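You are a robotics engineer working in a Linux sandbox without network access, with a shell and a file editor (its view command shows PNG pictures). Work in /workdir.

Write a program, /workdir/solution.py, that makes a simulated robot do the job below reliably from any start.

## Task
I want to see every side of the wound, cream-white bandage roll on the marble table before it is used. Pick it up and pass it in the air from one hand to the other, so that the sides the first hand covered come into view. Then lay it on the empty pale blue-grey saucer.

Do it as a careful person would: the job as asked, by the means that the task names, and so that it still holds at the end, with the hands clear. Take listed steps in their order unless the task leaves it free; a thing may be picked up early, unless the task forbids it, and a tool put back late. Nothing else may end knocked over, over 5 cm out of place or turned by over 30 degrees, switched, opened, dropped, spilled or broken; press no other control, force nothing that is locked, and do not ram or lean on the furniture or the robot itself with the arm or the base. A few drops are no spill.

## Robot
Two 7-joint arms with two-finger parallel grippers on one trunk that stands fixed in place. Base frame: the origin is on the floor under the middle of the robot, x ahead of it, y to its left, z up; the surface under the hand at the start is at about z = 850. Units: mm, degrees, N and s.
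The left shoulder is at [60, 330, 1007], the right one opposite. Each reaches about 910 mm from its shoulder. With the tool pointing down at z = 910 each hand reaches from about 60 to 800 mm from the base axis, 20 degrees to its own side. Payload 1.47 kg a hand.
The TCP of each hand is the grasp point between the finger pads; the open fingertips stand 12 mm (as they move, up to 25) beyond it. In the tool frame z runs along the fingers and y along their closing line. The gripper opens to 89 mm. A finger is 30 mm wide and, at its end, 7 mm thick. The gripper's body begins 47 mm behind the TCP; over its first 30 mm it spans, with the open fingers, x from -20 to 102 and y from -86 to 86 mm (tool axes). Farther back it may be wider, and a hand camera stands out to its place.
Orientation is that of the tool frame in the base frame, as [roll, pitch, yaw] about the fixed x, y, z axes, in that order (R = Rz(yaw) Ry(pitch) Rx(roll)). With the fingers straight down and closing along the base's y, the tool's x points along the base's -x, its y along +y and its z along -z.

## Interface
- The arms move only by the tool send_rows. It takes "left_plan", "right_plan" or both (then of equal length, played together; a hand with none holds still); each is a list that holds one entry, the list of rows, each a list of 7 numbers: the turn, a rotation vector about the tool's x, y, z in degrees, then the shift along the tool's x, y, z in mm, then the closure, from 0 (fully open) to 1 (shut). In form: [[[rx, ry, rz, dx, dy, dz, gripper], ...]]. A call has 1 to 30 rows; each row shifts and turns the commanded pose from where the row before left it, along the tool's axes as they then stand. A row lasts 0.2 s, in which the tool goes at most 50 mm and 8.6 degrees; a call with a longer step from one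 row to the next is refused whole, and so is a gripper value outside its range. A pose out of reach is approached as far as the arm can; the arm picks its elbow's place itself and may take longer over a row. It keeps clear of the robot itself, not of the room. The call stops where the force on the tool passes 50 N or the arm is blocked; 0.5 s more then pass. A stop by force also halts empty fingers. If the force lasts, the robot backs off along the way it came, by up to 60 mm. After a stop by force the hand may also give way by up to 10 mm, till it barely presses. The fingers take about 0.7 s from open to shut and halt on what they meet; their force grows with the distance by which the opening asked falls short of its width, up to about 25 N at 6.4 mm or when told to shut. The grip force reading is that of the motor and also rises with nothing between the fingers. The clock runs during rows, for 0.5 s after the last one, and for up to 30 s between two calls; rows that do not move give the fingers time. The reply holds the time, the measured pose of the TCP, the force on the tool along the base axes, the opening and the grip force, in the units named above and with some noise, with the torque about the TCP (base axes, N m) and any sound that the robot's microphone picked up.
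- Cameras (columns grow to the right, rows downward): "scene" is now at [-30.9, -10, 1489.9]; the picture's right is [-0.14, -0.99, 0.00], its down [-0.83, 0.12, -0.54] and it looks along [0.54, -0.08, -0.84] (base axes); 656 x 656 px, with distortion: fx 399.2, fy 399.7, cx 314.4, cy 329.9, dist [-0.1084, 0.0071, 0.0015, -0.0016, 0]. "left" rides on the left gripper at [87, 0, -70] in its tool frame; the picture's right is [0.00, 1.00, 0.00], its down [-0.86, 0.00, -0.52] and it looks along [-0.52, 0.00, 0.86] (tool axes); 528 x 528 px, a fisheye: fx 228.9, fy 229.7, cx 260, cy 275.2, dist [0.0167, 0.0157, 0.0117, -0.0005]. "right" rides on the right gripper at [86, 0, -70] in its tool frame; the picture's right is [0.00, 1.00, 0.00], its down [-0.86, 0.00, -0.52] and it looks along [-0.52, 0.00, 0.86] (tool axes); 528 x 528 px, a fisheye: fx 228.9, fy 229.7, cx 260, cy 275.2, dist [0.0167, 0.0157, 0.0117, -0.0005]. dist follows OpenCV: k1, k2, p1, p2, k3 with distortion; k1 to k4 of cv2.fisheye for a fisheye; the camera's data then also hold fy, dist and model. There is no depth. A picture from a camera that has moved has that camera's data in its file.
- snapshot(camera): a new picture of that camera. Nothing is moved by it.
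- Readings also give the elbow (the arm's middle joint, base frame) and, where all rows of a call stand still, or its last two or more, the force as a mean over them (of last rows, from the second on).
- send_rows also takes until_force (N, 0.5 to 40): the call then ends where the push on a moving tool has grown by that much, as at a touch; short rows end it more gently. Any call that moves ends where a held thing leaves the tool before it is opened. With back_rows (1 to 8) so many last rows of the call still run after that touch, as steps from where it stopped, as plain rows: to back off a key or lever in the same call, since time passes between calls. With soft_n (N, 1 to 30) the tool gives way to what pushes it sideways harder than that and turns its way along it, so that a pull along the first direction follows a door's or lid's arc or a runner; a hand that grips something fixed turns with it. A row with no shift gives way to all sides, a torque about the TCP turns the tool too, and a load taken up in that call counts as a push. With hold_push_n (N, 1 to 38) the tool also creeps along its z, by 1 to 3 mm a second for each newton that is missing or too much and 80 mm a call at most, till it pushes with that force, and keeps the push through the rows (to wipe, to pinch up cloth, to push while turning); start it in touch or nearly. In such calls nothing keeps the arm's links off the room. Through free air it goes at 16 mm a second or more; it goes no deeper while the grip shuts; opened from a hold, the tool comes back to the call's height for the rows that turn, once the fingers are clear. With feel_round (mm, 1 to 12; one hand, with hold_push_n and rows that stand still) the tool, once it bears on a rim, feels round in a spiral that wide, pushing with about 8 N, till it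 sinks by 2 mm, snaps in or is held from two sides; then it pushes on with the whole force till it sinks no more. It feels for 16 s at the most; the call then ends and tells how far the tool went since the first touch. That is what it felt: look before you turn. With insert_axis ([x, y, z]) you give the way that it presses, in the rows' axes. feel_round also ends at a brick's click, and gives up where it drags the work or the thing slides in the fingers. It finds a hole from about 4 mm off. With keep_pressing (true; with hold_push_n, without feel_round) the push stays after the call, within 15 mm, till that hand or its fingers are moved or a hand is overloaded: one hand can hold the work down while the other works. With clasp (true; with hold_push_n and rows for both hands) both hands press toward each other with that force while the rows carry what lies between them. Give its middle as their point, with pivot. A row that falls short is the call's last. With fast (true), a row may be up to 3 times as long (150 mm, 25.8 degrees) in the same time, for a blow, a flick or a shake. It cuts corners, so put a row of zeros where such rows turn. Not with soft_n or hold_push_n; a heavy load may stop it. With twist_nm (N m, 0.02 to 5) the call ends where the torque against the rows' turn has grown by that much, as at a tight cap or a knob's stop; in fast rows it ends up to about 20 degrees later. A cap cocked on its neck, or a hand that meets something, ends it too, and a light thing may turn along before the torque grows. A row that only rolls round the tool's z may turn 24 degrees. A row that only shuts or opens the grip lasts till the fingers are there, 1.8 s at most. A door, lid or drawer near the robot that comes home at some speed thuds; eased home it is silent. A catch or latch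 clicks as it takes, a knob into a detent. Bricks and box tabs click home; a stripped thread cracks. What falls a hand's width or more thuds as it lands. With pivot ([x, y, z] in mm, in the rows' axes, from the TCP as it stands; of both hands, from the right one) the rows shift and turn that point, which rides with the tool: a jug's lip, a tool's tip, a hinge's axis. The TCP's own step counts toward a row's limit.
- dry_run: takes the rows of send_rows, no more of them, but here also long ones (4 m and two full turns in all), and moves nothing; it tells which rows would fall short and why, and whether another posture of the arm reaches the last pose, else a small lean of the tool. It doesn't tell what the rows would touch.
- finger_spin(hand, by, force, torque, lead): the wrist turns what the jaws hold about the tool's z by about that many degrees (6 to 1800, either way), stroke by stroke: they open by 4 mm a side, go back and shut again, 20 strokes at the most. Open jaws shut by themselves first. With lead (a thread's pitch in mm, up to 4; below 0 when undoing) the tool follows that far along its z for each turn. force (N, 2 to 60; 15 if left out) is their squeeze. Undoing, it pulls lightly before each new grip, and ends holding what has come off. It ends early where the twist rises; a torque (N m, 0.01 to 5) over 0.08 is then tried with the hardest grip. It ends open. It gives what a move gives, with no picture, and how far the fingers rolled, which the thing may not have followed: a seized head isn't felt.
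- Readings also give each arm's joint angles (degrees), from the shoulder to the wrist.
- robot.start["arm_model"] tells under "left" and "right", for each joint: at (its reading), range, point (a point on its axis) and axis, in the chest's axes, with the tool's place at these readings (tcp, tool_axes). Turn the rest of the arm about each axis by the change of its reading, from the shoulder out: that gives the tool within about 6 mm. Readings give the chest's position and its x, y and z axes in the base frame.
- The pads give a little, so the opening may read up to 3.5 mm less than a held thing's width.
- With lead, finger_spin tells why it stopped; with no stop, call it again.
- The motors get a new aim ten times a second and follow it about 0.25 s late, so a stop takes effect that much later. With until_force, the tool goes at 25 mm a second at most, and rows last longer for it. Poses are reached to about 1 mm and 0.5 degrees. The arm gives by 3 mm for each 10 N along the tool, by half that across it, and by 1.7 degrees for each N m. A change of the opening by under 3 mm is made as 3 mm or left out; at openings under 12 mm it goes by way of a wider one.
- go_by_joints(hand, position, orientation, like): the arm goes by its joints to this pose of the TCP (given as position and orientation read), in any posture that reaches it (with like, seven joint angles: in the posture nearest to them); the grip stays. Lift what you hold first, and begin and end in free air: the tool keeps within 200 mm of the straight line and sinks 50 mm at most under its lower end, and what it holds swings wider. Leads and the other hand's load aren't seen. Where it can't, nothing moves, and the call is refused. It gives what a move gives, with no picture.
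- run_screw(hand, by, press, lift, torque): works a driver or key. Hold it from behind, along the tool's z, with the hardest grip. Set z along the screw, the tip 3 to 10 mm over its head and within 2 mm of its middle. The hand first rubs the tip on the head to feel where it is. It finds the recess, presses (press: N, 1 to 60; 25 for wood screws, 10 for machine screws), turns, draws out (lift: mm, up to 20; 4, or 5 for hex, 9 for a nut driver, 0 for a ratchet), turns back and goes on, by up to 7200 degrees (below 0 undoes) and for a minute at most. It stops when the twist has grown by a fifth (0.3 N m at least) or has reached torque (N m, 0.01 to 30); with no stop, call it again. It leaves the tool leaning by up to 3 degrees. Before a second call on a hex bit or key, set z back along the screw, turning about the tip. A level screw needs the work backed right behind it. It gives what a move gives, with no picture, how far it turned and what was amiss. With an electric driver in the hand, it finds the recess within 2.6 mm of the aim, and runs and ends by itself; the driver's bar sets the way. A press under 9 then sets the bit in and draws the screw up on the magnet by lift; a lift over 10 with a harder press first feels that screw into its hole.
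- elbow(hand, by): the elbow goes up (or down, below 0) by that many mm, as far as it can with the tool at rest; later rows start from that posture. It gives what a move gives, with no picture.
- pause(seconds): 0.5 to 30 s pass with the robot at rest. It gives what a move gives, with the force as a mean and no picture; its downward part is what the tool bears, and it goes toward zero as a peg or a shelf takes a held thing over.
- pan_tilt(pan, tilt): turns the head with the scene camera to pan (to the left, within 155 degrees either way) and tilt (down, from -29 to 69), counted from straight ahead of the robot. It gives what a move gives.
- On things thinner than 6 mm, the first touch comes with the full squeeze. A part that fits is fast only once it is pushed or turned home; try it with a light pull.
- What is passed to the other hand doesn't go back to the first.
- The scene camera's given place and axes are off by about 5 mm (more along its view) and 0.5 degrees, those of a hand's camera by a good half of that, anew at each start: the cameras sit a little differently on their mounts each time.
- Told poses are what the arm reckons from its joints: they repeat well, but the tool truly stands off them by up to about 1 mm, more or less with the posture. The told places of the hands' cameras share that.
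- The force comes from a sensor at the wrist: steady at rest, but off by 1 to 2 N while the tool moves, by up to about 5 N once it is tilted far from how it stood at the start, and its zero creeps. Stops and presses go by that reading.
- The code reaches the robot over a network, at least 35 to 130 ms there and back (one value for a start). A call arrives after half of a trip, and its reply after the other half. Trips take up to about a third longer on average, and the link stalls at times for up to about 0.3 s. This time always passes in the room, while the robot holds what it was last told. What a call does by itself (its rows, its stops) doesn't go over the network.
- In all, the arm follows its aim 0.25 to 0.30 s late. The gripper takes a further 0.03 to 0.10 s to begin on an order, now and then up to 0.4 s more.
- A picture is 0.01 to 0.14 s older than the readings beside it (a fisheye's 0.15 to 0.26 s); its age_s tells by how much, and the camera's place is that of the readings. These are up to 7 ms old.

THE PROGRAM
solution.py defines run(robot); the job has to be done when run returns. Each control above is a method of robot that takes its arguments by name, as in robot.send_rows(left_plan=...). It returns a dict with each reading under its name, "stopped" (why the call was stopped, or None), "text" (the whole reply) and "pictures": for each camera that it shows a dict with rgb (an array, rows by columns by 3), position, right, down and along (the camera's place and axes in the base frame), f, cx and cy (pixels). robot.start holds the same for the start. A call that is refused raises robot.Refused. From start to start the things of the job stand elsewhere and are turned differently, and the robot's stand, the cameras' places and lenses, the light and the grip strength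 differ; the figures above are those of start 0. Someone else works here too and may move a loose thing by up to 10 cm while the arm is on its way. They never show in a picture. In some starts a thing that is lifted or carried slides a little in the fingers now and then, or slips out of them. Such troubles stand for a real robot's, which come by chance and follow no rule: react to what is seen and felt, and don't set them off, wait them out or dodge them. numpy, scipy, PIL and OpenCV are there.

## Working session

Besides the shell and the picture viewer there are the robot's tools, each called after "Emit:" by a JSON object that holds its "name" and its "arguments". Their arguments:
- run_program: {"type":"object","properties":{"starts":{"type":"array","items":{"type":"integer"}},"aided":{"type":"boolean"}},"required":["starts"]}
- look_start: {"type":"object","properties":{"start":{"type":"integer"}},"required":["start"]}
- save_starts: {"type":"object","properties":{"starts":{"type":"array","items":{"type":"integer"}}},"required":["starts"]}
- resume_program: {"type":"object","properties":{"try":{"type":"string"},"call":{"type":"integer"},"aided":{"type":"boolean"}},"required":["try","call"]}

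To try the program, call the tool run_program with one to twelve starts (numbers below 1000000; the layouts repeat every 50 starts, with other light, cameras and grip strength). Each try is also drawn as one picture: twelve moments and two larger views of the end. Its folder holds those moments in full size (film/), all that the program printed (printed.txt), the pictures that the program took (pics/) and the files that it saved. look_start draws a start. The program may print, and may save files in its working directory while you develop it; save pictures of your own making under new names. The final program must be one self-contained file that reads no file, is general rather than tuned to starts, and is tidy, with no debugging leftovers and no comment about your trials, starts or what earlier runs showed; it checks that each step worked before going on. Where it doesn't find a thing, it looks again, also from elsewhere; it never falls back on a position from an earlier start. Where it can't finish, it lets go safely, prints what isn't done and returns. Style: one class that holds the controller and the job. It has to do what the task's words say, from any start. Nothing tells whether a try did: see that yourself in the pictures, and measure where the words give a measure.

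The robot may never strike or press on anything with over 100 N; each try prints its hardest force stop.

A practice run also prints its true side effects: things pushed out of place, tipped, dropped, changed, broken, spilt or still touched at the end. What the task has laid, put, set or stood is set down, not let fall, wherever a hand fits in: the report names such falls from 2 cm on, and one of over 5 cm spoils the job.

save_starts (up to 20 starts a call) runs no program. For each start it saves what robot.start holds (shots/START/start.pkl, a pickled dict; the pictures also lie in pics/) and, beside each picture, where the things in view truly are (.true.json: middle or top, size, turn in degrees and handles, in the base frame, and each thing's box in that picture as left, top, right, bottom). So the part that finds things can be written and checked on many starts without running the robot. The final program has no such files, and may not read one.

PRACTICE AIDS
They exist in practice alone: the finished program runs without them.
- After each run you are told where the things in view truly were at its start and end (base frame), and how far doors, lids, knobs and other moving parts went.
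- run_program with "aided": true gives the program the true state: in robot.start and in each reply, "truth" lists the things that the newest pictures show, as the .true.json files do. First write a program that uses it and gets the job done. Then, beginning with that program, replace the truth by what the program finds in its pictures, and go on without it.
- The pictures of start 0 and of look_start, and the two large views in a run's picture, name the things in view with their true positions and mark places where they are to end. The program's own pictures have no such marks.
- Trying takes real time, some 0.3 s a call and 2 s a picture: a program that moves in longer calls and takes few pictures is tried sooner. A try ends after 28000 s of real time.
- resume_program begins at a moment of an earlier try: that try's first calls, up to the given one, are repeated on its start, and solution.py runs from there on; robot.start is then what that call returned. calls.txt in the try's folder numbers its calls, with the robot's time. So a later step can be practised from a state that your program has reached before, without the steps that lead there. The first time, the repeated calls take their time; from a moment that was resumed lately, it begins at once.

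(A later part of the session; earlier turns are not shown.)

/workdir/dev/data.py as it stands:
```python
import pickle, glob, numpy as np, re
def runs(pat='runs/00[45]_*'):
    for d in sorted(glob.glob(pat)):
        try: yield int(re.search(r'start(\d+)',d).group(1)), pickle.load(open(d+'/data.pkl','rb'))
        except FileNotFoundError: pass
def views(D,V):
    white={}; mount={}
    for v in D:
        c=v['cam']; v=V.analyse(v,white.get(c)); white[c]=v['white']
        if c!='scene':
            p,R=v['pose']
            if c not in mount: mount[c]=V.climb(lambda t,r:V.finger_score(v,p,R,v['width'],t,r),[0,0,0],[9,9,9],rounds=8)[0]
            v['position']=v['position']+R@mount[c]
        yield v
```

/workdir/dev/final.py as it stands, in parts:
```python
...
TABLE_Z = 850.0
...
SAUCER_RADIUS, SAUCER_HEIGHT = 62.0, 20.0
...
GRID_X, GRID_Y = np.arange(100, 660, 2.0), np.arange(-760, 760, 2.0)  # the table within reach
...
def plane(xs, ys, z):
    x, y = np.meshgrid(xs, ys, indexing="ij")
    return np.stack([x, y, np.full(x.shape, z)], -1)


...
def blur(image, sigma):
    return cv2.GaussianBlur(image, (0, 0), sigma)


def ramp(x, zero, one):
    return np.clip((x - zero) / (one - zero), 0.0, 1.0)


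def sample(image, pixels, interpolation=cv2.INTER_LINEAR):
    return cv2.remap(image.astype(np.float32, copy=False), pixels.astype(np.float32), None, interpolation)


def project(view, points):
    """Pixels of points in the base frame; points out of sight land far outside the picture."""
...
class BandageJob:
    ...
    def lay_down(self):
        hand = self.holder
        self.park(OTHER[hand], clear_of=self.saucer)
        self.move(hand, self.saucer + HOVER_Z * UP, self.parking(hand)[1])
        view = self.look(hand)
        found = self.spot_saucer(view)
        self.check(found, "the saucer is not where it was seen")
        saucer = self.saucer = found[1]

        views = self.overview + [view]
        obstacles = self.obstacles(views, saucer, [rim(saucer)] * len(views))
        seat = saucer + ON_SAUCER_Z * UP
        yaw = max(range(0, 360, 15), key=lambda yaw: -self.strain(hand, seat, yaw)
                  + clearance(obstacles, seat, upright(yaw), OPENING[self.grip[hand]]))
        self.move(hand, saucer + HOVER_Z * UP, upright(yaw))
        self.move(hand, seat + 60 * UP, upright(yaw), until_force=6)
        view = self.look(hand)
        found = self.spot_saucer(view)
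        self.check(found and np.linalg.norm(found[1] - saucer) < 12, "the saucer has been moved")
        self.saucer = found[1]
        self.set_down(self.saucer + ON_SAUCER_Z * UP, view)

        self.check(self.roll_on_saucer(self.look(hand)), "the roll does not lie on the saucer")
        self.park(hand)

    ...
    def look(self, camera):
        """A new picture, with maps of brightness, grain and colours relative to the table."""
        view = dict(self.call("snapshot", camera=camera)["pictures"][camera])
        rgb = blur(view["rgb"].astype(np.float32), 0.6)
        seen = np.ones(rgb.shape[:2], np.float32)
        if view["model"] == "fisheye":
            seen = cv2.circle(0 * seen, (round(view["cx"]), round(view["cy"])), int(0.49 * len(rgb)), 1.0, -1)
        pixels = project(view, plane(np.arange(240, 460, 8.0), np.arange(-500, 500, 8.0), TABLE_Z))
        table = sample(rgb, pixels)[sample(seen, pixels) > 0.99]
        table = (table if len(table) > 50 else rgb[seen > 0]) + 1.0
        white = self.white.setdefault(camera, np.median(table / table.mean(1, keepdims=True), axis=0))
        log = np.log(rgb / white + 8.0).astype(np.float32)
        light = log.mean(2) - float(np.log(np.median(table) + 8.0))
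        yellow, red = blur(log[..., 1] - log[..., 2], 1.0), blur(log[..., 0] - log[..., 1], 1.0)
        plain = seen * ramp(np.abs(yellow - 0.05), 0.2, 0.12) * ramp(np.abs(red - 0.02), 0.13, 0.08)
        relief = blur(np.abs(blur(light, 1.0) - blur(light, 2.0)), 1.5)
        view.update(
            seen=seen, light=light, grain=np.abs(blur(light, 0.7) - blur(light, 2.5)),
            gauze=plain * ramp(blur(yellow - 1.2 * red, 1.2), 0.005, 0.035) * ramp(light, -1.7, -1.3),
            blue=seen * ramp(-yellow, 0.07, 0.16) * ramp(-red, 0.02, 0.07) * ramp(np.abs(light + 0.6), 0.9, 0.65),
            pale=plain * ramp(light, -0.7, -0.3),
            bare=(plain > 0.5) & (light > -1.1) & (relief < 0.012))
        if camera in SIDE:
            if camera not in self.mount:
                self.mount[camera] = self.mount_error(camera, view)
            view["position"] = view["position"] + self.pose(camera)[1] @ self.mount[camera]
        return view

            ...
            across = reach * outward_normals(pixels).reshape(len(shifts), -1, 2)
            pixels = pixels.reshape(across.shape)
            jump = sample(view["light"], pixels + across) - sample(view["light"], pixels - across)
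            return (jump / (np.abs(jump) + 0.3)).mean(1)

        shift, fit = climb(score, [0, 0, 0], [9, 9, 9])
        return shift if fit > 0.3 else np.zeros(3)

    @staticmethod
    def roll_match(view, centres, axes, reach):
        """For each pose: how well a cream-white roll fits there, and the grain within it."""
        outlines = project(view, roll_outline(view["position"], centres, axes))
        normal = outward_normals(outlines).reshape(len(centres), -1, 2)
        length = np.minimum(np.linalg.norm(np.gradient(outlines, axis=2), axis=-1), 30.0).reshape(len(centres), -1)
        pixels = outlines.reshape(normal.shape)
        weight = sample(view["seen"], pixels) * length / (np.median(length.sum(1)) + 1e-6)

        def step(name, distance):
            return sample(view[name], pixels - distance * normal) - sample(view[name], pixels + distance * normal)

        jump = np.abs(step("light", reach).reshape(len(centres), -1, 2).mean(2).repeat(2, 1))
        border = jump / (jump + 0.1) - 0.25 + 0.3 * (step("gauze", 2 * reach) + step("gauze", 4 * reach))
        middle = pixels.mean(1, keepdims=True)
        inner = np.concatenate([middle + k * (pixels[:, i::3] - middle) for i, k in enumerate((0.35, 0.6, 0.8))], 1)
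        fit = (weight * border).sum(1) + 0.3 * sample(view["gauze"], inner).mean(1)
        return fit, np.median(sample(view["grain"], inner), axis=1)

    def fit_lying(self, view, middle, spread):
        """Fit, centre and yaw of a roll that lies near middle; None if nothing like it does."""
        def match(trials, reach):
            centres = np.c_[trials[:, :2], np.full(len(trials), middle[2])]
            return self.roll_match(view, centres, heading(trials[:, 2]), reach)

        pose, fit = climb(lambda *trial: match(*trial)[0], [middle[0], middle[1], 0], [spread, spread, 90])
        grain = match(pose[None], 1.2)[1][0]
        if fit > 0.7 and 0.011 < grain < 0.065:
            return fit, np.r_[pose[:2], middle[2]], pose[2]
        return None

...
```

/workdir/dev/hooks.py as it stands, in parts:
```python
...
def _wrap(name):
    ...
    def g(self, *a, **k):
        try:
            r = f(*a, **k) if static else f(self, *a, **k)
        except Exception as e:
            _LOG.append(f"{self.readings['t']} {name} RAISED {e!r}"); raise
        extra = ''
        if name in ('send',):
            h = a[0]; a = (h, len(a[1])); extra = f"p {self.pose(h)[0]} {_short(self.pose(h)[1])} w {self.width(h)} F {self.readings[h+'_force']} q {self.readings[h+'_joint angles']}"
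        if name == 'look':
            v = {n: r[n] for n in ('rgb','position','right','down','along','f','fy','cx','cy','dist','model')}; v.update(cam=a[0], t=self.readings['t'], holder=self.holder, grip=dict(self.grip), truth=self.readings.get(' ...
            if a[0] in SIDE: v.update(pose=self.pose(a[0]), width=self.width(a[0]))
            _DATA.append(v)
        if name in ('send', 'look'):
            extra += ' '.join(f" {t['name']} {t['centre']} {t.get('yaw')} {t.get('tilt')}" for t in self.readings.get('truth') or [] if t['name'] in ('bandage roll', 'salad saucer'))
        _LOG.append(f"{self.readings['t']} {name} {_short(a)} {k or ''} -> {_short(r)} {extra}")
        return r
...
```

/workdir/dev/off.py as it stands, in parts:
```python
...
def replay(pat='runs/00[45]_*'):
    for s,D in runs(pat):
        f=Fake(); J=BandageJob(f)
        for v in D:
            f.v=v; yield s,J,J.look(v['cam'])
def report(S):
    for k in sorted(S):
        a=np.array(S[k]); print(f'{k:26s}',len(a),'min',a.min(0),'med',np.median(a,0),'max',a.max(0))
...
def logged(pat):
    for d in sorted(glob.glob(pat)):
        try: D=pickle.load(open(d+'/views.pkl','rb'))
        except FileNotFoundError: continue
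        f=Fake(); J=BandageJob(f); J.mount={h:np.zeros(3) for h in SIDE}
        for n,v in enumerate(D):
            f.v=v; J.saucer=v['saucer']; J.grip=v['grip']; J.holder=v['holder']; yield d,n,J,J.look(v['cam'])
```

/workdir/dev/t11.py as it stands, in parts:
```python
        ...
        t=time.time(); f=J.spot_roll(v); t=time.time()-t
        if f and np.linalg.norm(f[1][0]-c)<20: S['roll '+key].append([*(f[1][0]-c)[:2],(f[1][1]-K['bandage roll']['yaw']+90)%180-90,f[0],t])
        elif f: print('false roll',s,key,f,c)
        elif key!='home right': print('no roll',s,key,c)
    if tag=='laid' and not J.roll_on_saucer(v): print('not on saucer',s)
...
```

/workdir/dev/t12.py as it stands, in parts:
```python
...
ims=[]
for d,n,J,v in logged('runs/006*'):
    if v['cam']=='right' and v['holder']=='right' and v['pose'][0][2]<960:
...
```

View /workdir/dev/a.png

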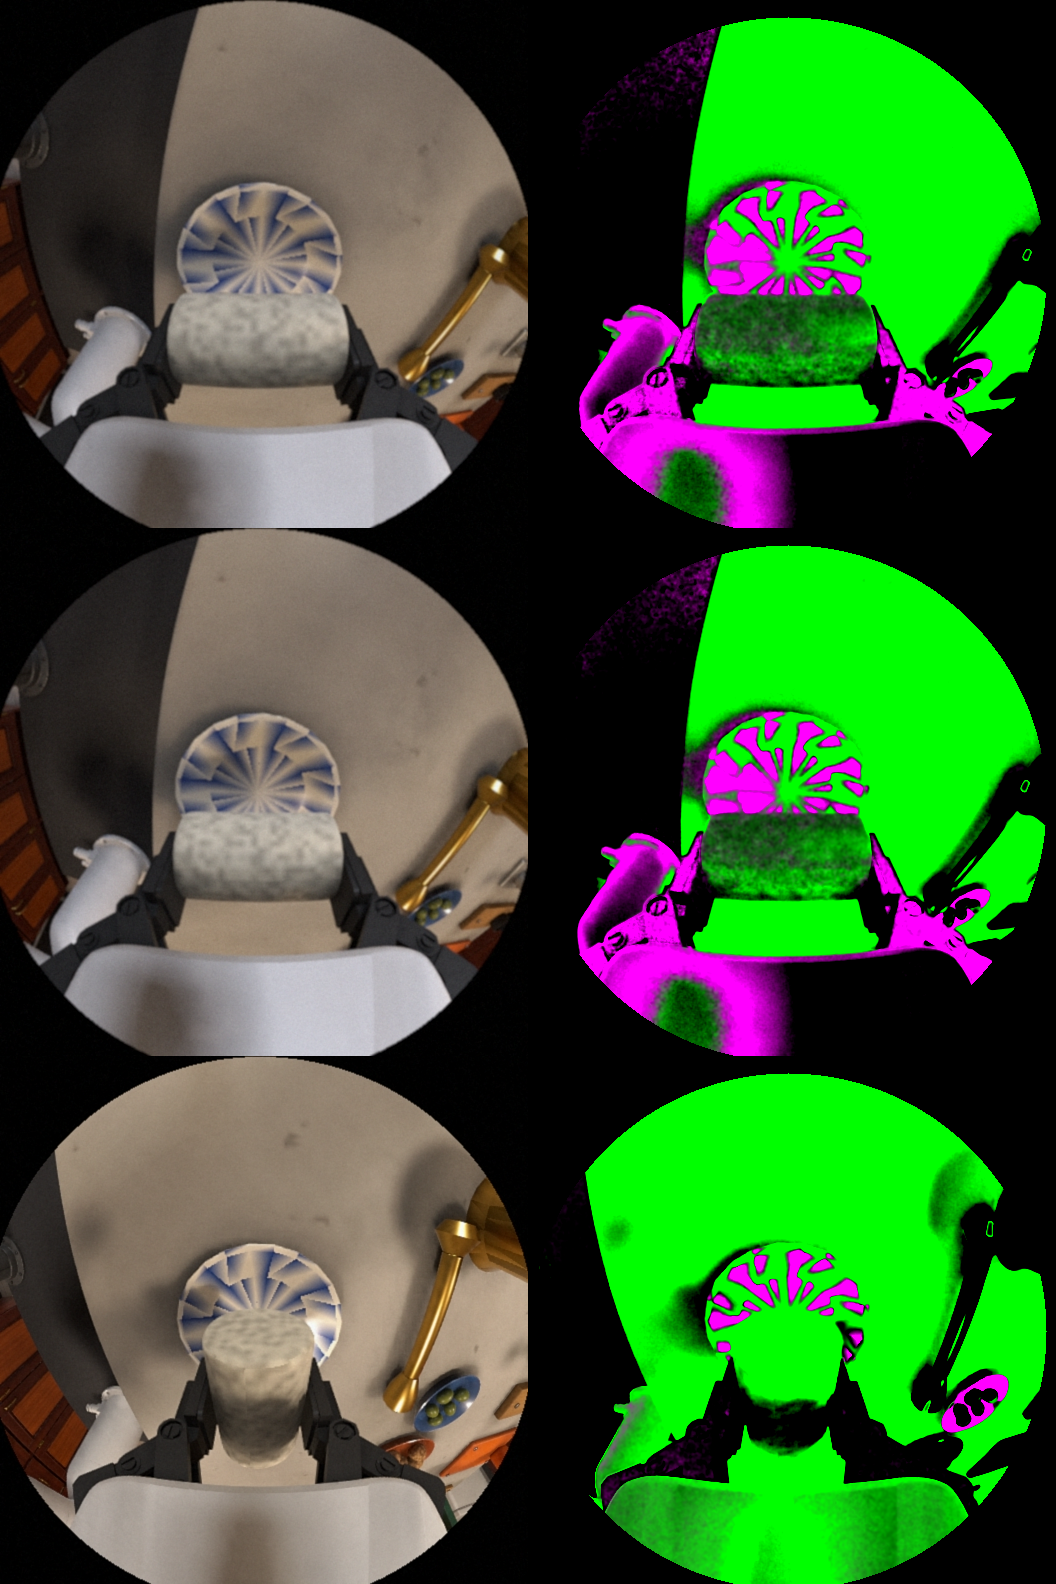

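```bash
cd /workdir; cat > dev/t13.py <<'EOF'
from off import *
def maps(view):
    pixels = project(view, plane(GRID_X, GRID_Y, TABLE_Z + SAUCER_HEIGHT))
    rgb=blur(view['rgb'].astype(np.float32),0.6); lg=np.log(rgb/view['W']+8).astype(np.float32); b=blur(lg[...,2]-(lg[...,0]+lg[...,1])/2,.8)
    seen, light, blue, pale = (sample(view[name], pixels) for name in ("seen", "light", "blue", "pale")); b=sample(b,pixels)
    dx, dy = np.mgrid[-80:81:2, -80:81:2]; radius = np.hypot(dx, dy) + 1e-6
    def ring_mean(image, inner, outer, weight=1.0):
        ring = (radius > SAUCER_RADIUS + inner) & (radius < SAUCER_RADIUS + outer)
        return cv2.filter2D(image, -1, ring * weight / ring.sum(), borderType=cv2.BORDER_CONSTANT)
    slope = np.array(np.gradient(light)); slope *= seen / (np.hypot(*slope) + 0.04)
    edge = -ring_mean(slope[0], -0.5, 2, dx / radius) - ring_mean(slope[1], -0.5, 2, dy / radius)
    pattern = ring_mean(ramp(np.minimum(blur(blue, 3.0), blur(pale, 3.0)), 0.0, 0.15), -32, -4)
    sp=ring_mean(ramp(blur(blue, 1.0), 0.0, 0.3), 4, 16)
    streak=blue*ramp(b-blur(b,4.),0.02,0.06)
    p2 = ring_mean(ramp(np.minimum(blur(streak, 3.0), blur(pale, 3.0)), 0.0, 0.12), -32, -4)
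    e=edge.clip(0)
    return [np.sqrt(e*pattern.clip(0))-sp,np.sqrt(e*pattern.clip(0)),np.sqrt(e*p2.clip(0)),np.minimum(e,pattern),np.minimum(e,p2)]
S=defaultdict(list)
def do(key,v,c):
    d=np.hypot(GRID_X[:,None]-c[0],GRID_Y[None]-c[1]); M=maps(v)
    if key not in('home left','above left','home right','left'): S['true '+key].append([m[d<20].max() for m in M]); S['err '+key].append([d.ravel()[np.where(d<60,m,-1).argmax()] for m in M])
    S['false '+key].append([m[d>130].max() for m in M])
for s,J,v in replay():
    if v['tag'] in('home','over','low','laid','end','above'):
        v['W']=J.white[v['cam']]; do(v['tag']+' '+v['cam'],v,v['known']['salad saucer']['centre'])
for d,n,J,v in logged('runs/006*'):
    if v['cam']=='right' and v['holder']=='right' and v['pose'][0][2]<960:
        v['W']=J.white[v['cam']]; do('new low',v,v['saucer'])
report(S)
EOF
python dev/t13.py
```

```text
err end scene              18 min [1. 1. 1. 1. 1.] med [5.52 5.52 5.52 6.74 6.36] max [13.45 13.45 13.45 12.21 12.21]
err home scene             18 min [1. 1. 1. 1. 1.] med [5.52 5.52 5.52 5.24 5.24] max [13.45 13.45 13.45 13.45 13.45]
err laid right             18 min [0. 0. 0. 0. 0.] med [1. 1. 1. 1. 1.] max [2.24 2.24 2.24 2.83 2.83]
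err low right              18 min [0. 0. 0. 0. 0.] med [1. 1. 1. 1. 1.] max [2.24 2.24 2.24 2.24 2.24]
err new low                3 min [0. 0. 0. 0. 0.] med [2. 2. 2. 2. 2.] max [2.83 2.83 2.83 2.83 2.83]
err over right             18 min [0. 0. 0. 0. 0.] med [1. 1. 1. 1. 1.] max [2.24 2.24 2.24 2.24 2.24]
false above left           18 min [0.05 0.05 0.06 0.02 0.03] med [0.14 0.15 0.11 0.13 0.1 ] max [0.28 0.41 0.23 0.32 0.16]
false end scene            18 min [0.04 0.15 0.14 0.13 0.12] med [0.18 0.2  0.17 0.16 0.15] max [0.26 0.26 0.25 0.23 0.16]
false home left            18 min [0. 0. 0. 0. 0.] med [0.13 0.14 0.07 0.13 0.03] max [0.21 0.35 0.13 0.22 0.1 ]
false home right           18 min [0.06 0.18 0.18 0.16 0.17] med [0.18 0.28 0.29 0.2  0.2 ] max [0.27 0.32 0.32 0.23 0.23]
false home scene           18 min [0.04 0.15 0.14 0.13 0.12] med [0.17 0.2  0.17 0.16 0.15] max [0.25 0.3  0.25 0.24 0.16]
false laid right           18 min [0.01 0.01 0.01 0.   0.  ] med [0.19 0.24 0.2  0.18 0.17] max [0.27 0.43 0.28 0.24 0.19]
false low right            18 min [0.   0.01 0.01 0.   0.  ] med [0.22 0.26 0.23 0.22 0.18] max [0.33 0.43 0.34 0.28 0.23]
false new low              3 min [0.14 0.23 0.2  0.22 0.19] med [0.15 0.25 0.22 0.22 0.19] max [0.27 0.29 0.29 0.23 0.2 ]
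false over right           18 min [0.01 0.01 0.   0.   0.  ] med [0.19 0.23 0.21 0.17 0.15] max [0.25 0.38 0.26 0.3  0.2 ]
true end scene             18 min [0.64 0.64 0.65 0.57 0.59] med [0.72 0.73 0.73 0.69 0.7 ] max [0.81 0.81 0.81 0.79 0.79]
true home scene            18 min [0.6  0.6  0.63 0.49 0.53] med [0.85 0.85 0.85 0.8  0.8 ] max [0.91 0.91 0.91 0.84 0.84]
true laid right            18 min [0.65 0.65 0.66 0.61 0.62] med [0.71 0.71 0.72 0.69 0.71] max [0.75 0.75 0.75 0.73 0.74]
true low right             18 min [0.48 0.49 0.49 0.37 0.37] med [0.53 0.55 0.55 0.48 0.48] max [0.64 0.64 0.64 0.61 0.61]
true new low               3 min [0.36 0.57 0.5  0.4  0.4 ] med [0.4  0.57 0.51 0.42 0.42] max [0.57 0.58 0.57 0.54 0.54]
true over right            18 min [0.52 0.52 0.54 0.5  0.51] med [0.61 0.61 0.62 0.56 0.56] max [0.81 0.81 0.81 0.77 0.77]
```

```bash
cd /workdir; python - <<'EOF'
s=open('dev/final.py').read()
a=s.index('    @staticmethod\n    def spot_saucer'); b=s.index('    @staticmethod\n    def obstacles')
s=s[:a]+'''    @staticmethod
    def spot_saucer(view):
        """Fit and floor position of a light rim round blue and white streaks; None if not seen."""
        pixels = project(view, plane(GRID_X, GRID_Y, TABLE_Z + SAUCER_HEIGHT))
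        seen, light, yellow, blue, pale = (sample(view[name], pixels)
                                           for name in ("seen", "light", "yellow", "blue", "pale"))
        dx, dy = np.mgrid[-80:81:2, -80:81:2]
        radius = np.hypot(dx, dy) + 1e-6

        def ring_mean(image, inner, outer, weight=1.0):
            ring = (radius > SAUCER_RADIUS + inner) & (radius < SAUCER_RADIUS + outer)
            return cv2.filter2D(image, -1, ring * weight / ring.sum(), borderType=cv2.BORDER_CONSTANT)

        slope = np.array(np.gradient(light))
        slope *= seen / (np.hypot(*slope) + 0.04)
        edge = -ring_mean(slope[0], -0.5, 2, dx / radius) - ring_mean(slope[1], -0.5, 2, dy / radius)
        streaks = blue * ramp(blur(yellow, 4.0) - yellow, 0.015, 0.045)
        pattern = ring_mean(ramp(np.minimum(blur(streaks, 3.0), blur(pale, 3.0)), 0.0, 0.12), -32, -4)
        fit = np.minimum(edge, pattern + 0.1 * edge)
        i, j = np.unravel_index(fit.argmax(), fit.shape)
        return (fit[i, j], np.array([GRID_X[i], GRID_Y[j], 0.0])) if fit[i, j] > 0.3 else None

'''+s[b:]
s=s.replace("seen=seen, light=light, grain=","seen=seen, light=light, yellow=yellow, grain=")
s=s.replace('"the saucer has been moved"','"the saucer is not under the hand"')
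open('dev/final.py','w').write(s)
t=open('dev/t11.py').read()
t=t.replace("np.linalg.norm(f[1][0]-c)<20: S['roll '+key].append([*(f[1][0]-c)[:2],(f[1][1]-","np.linalg.norm(f[1]-c)<20: S['roll '+key].append([*(f[1]-c)[:2],(f[2]-")
open('dev/t11.py','w').write(t)
EOF
python dev/t11.py | grep -v held; cat dev/final.py dev/hooks.py > solution.py
```

```text
no roll 58 home left [359. -22. 873.]
no saucer 60 home right
no saucer 65 home right
no roll 67 home left [ 369. -162.  873.]
roll above left            18 min [-0.54 -2.68 -1.36  1.12  0.25] med [ 0.78 -0.78 -0.14  1.2   0.27] max [2.3  1.25 0.77 1.34 0.29]
roll end scene             18 min [-6.84 -8.06 -4.12  0.93  0.22] med [ 1.63  2.72 -0.03  1.11  0.28] max [10.67  5.93  3.36  1.26  0.32]
roll home left             16 min [-1.04 -4.25 -1.81  0.73  0.22] med [1.08 0.05 0.02 1.24 0.28] max [2.96 2.74 1.57 1.39 0.34]
roll home right            2 min [-2.16 -0.58 -0.34  0.96  0.26] med [-0.95 -0.14 -0.24  1.12  0.28] max [ 0.25  0.3  -0.14  1.29  0.29]
roll home scene            18 min [-6.27 -5.4  -1.46  1.08  0.23] med [ 2.44  2.85 -0.09  1.22  0.29] max [12.12 11.57  2.5   1.29  0.36]
roll laid right            18 min [-1.25 -0.98 -1.94  0.92  0.22] med [-0.35  0.58 -0.19  1.1   0.28] max [0.96 2.22 2.19 1.22 0.33]
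roll pre left              18 min [-2.6  -2.2  -1.53  0.98  0.24] med [ 0.   -0.65 -0.34  1.14  0.27] max [1.5  1.97 0.94 1.25 0.3 ]
saucer above left          8 min [-2.   -2.    0.32] med [ 0.5  -0.5   0.47] max [3.   1.   0.53]
saucer end scene           18 min [-8.   -9.    0.67] med [1.5  3.5  0.76] max [10.    7.    0.81]
saucer home left           3 min [ 1.   -1.    0.46] med [1.   0.   0.66] max [2.   0.   0.75]
saucer home right          16 min [-2.   -2.    0.47] med [0.   0.5  0.78] max [0.   3.   0.82]
saucer home scene          18 min [-8.   -9.    0.61] med [1.5 3.5 0.8] max [10.    7.    0.84]
saucer laid right          18 min [-2.   -1.    0.68] med [0.   0.   0.72] max [0.   2.   0.75]
saucer low right           18 min [-2.   -1.    0.37] med [0.   0.   0.48] max [2.   1.   0.61]
saucer over right          18 min [-2.   -2.    0.51] med [0.   0.   0.58] max [1.   2.   0.77]
```

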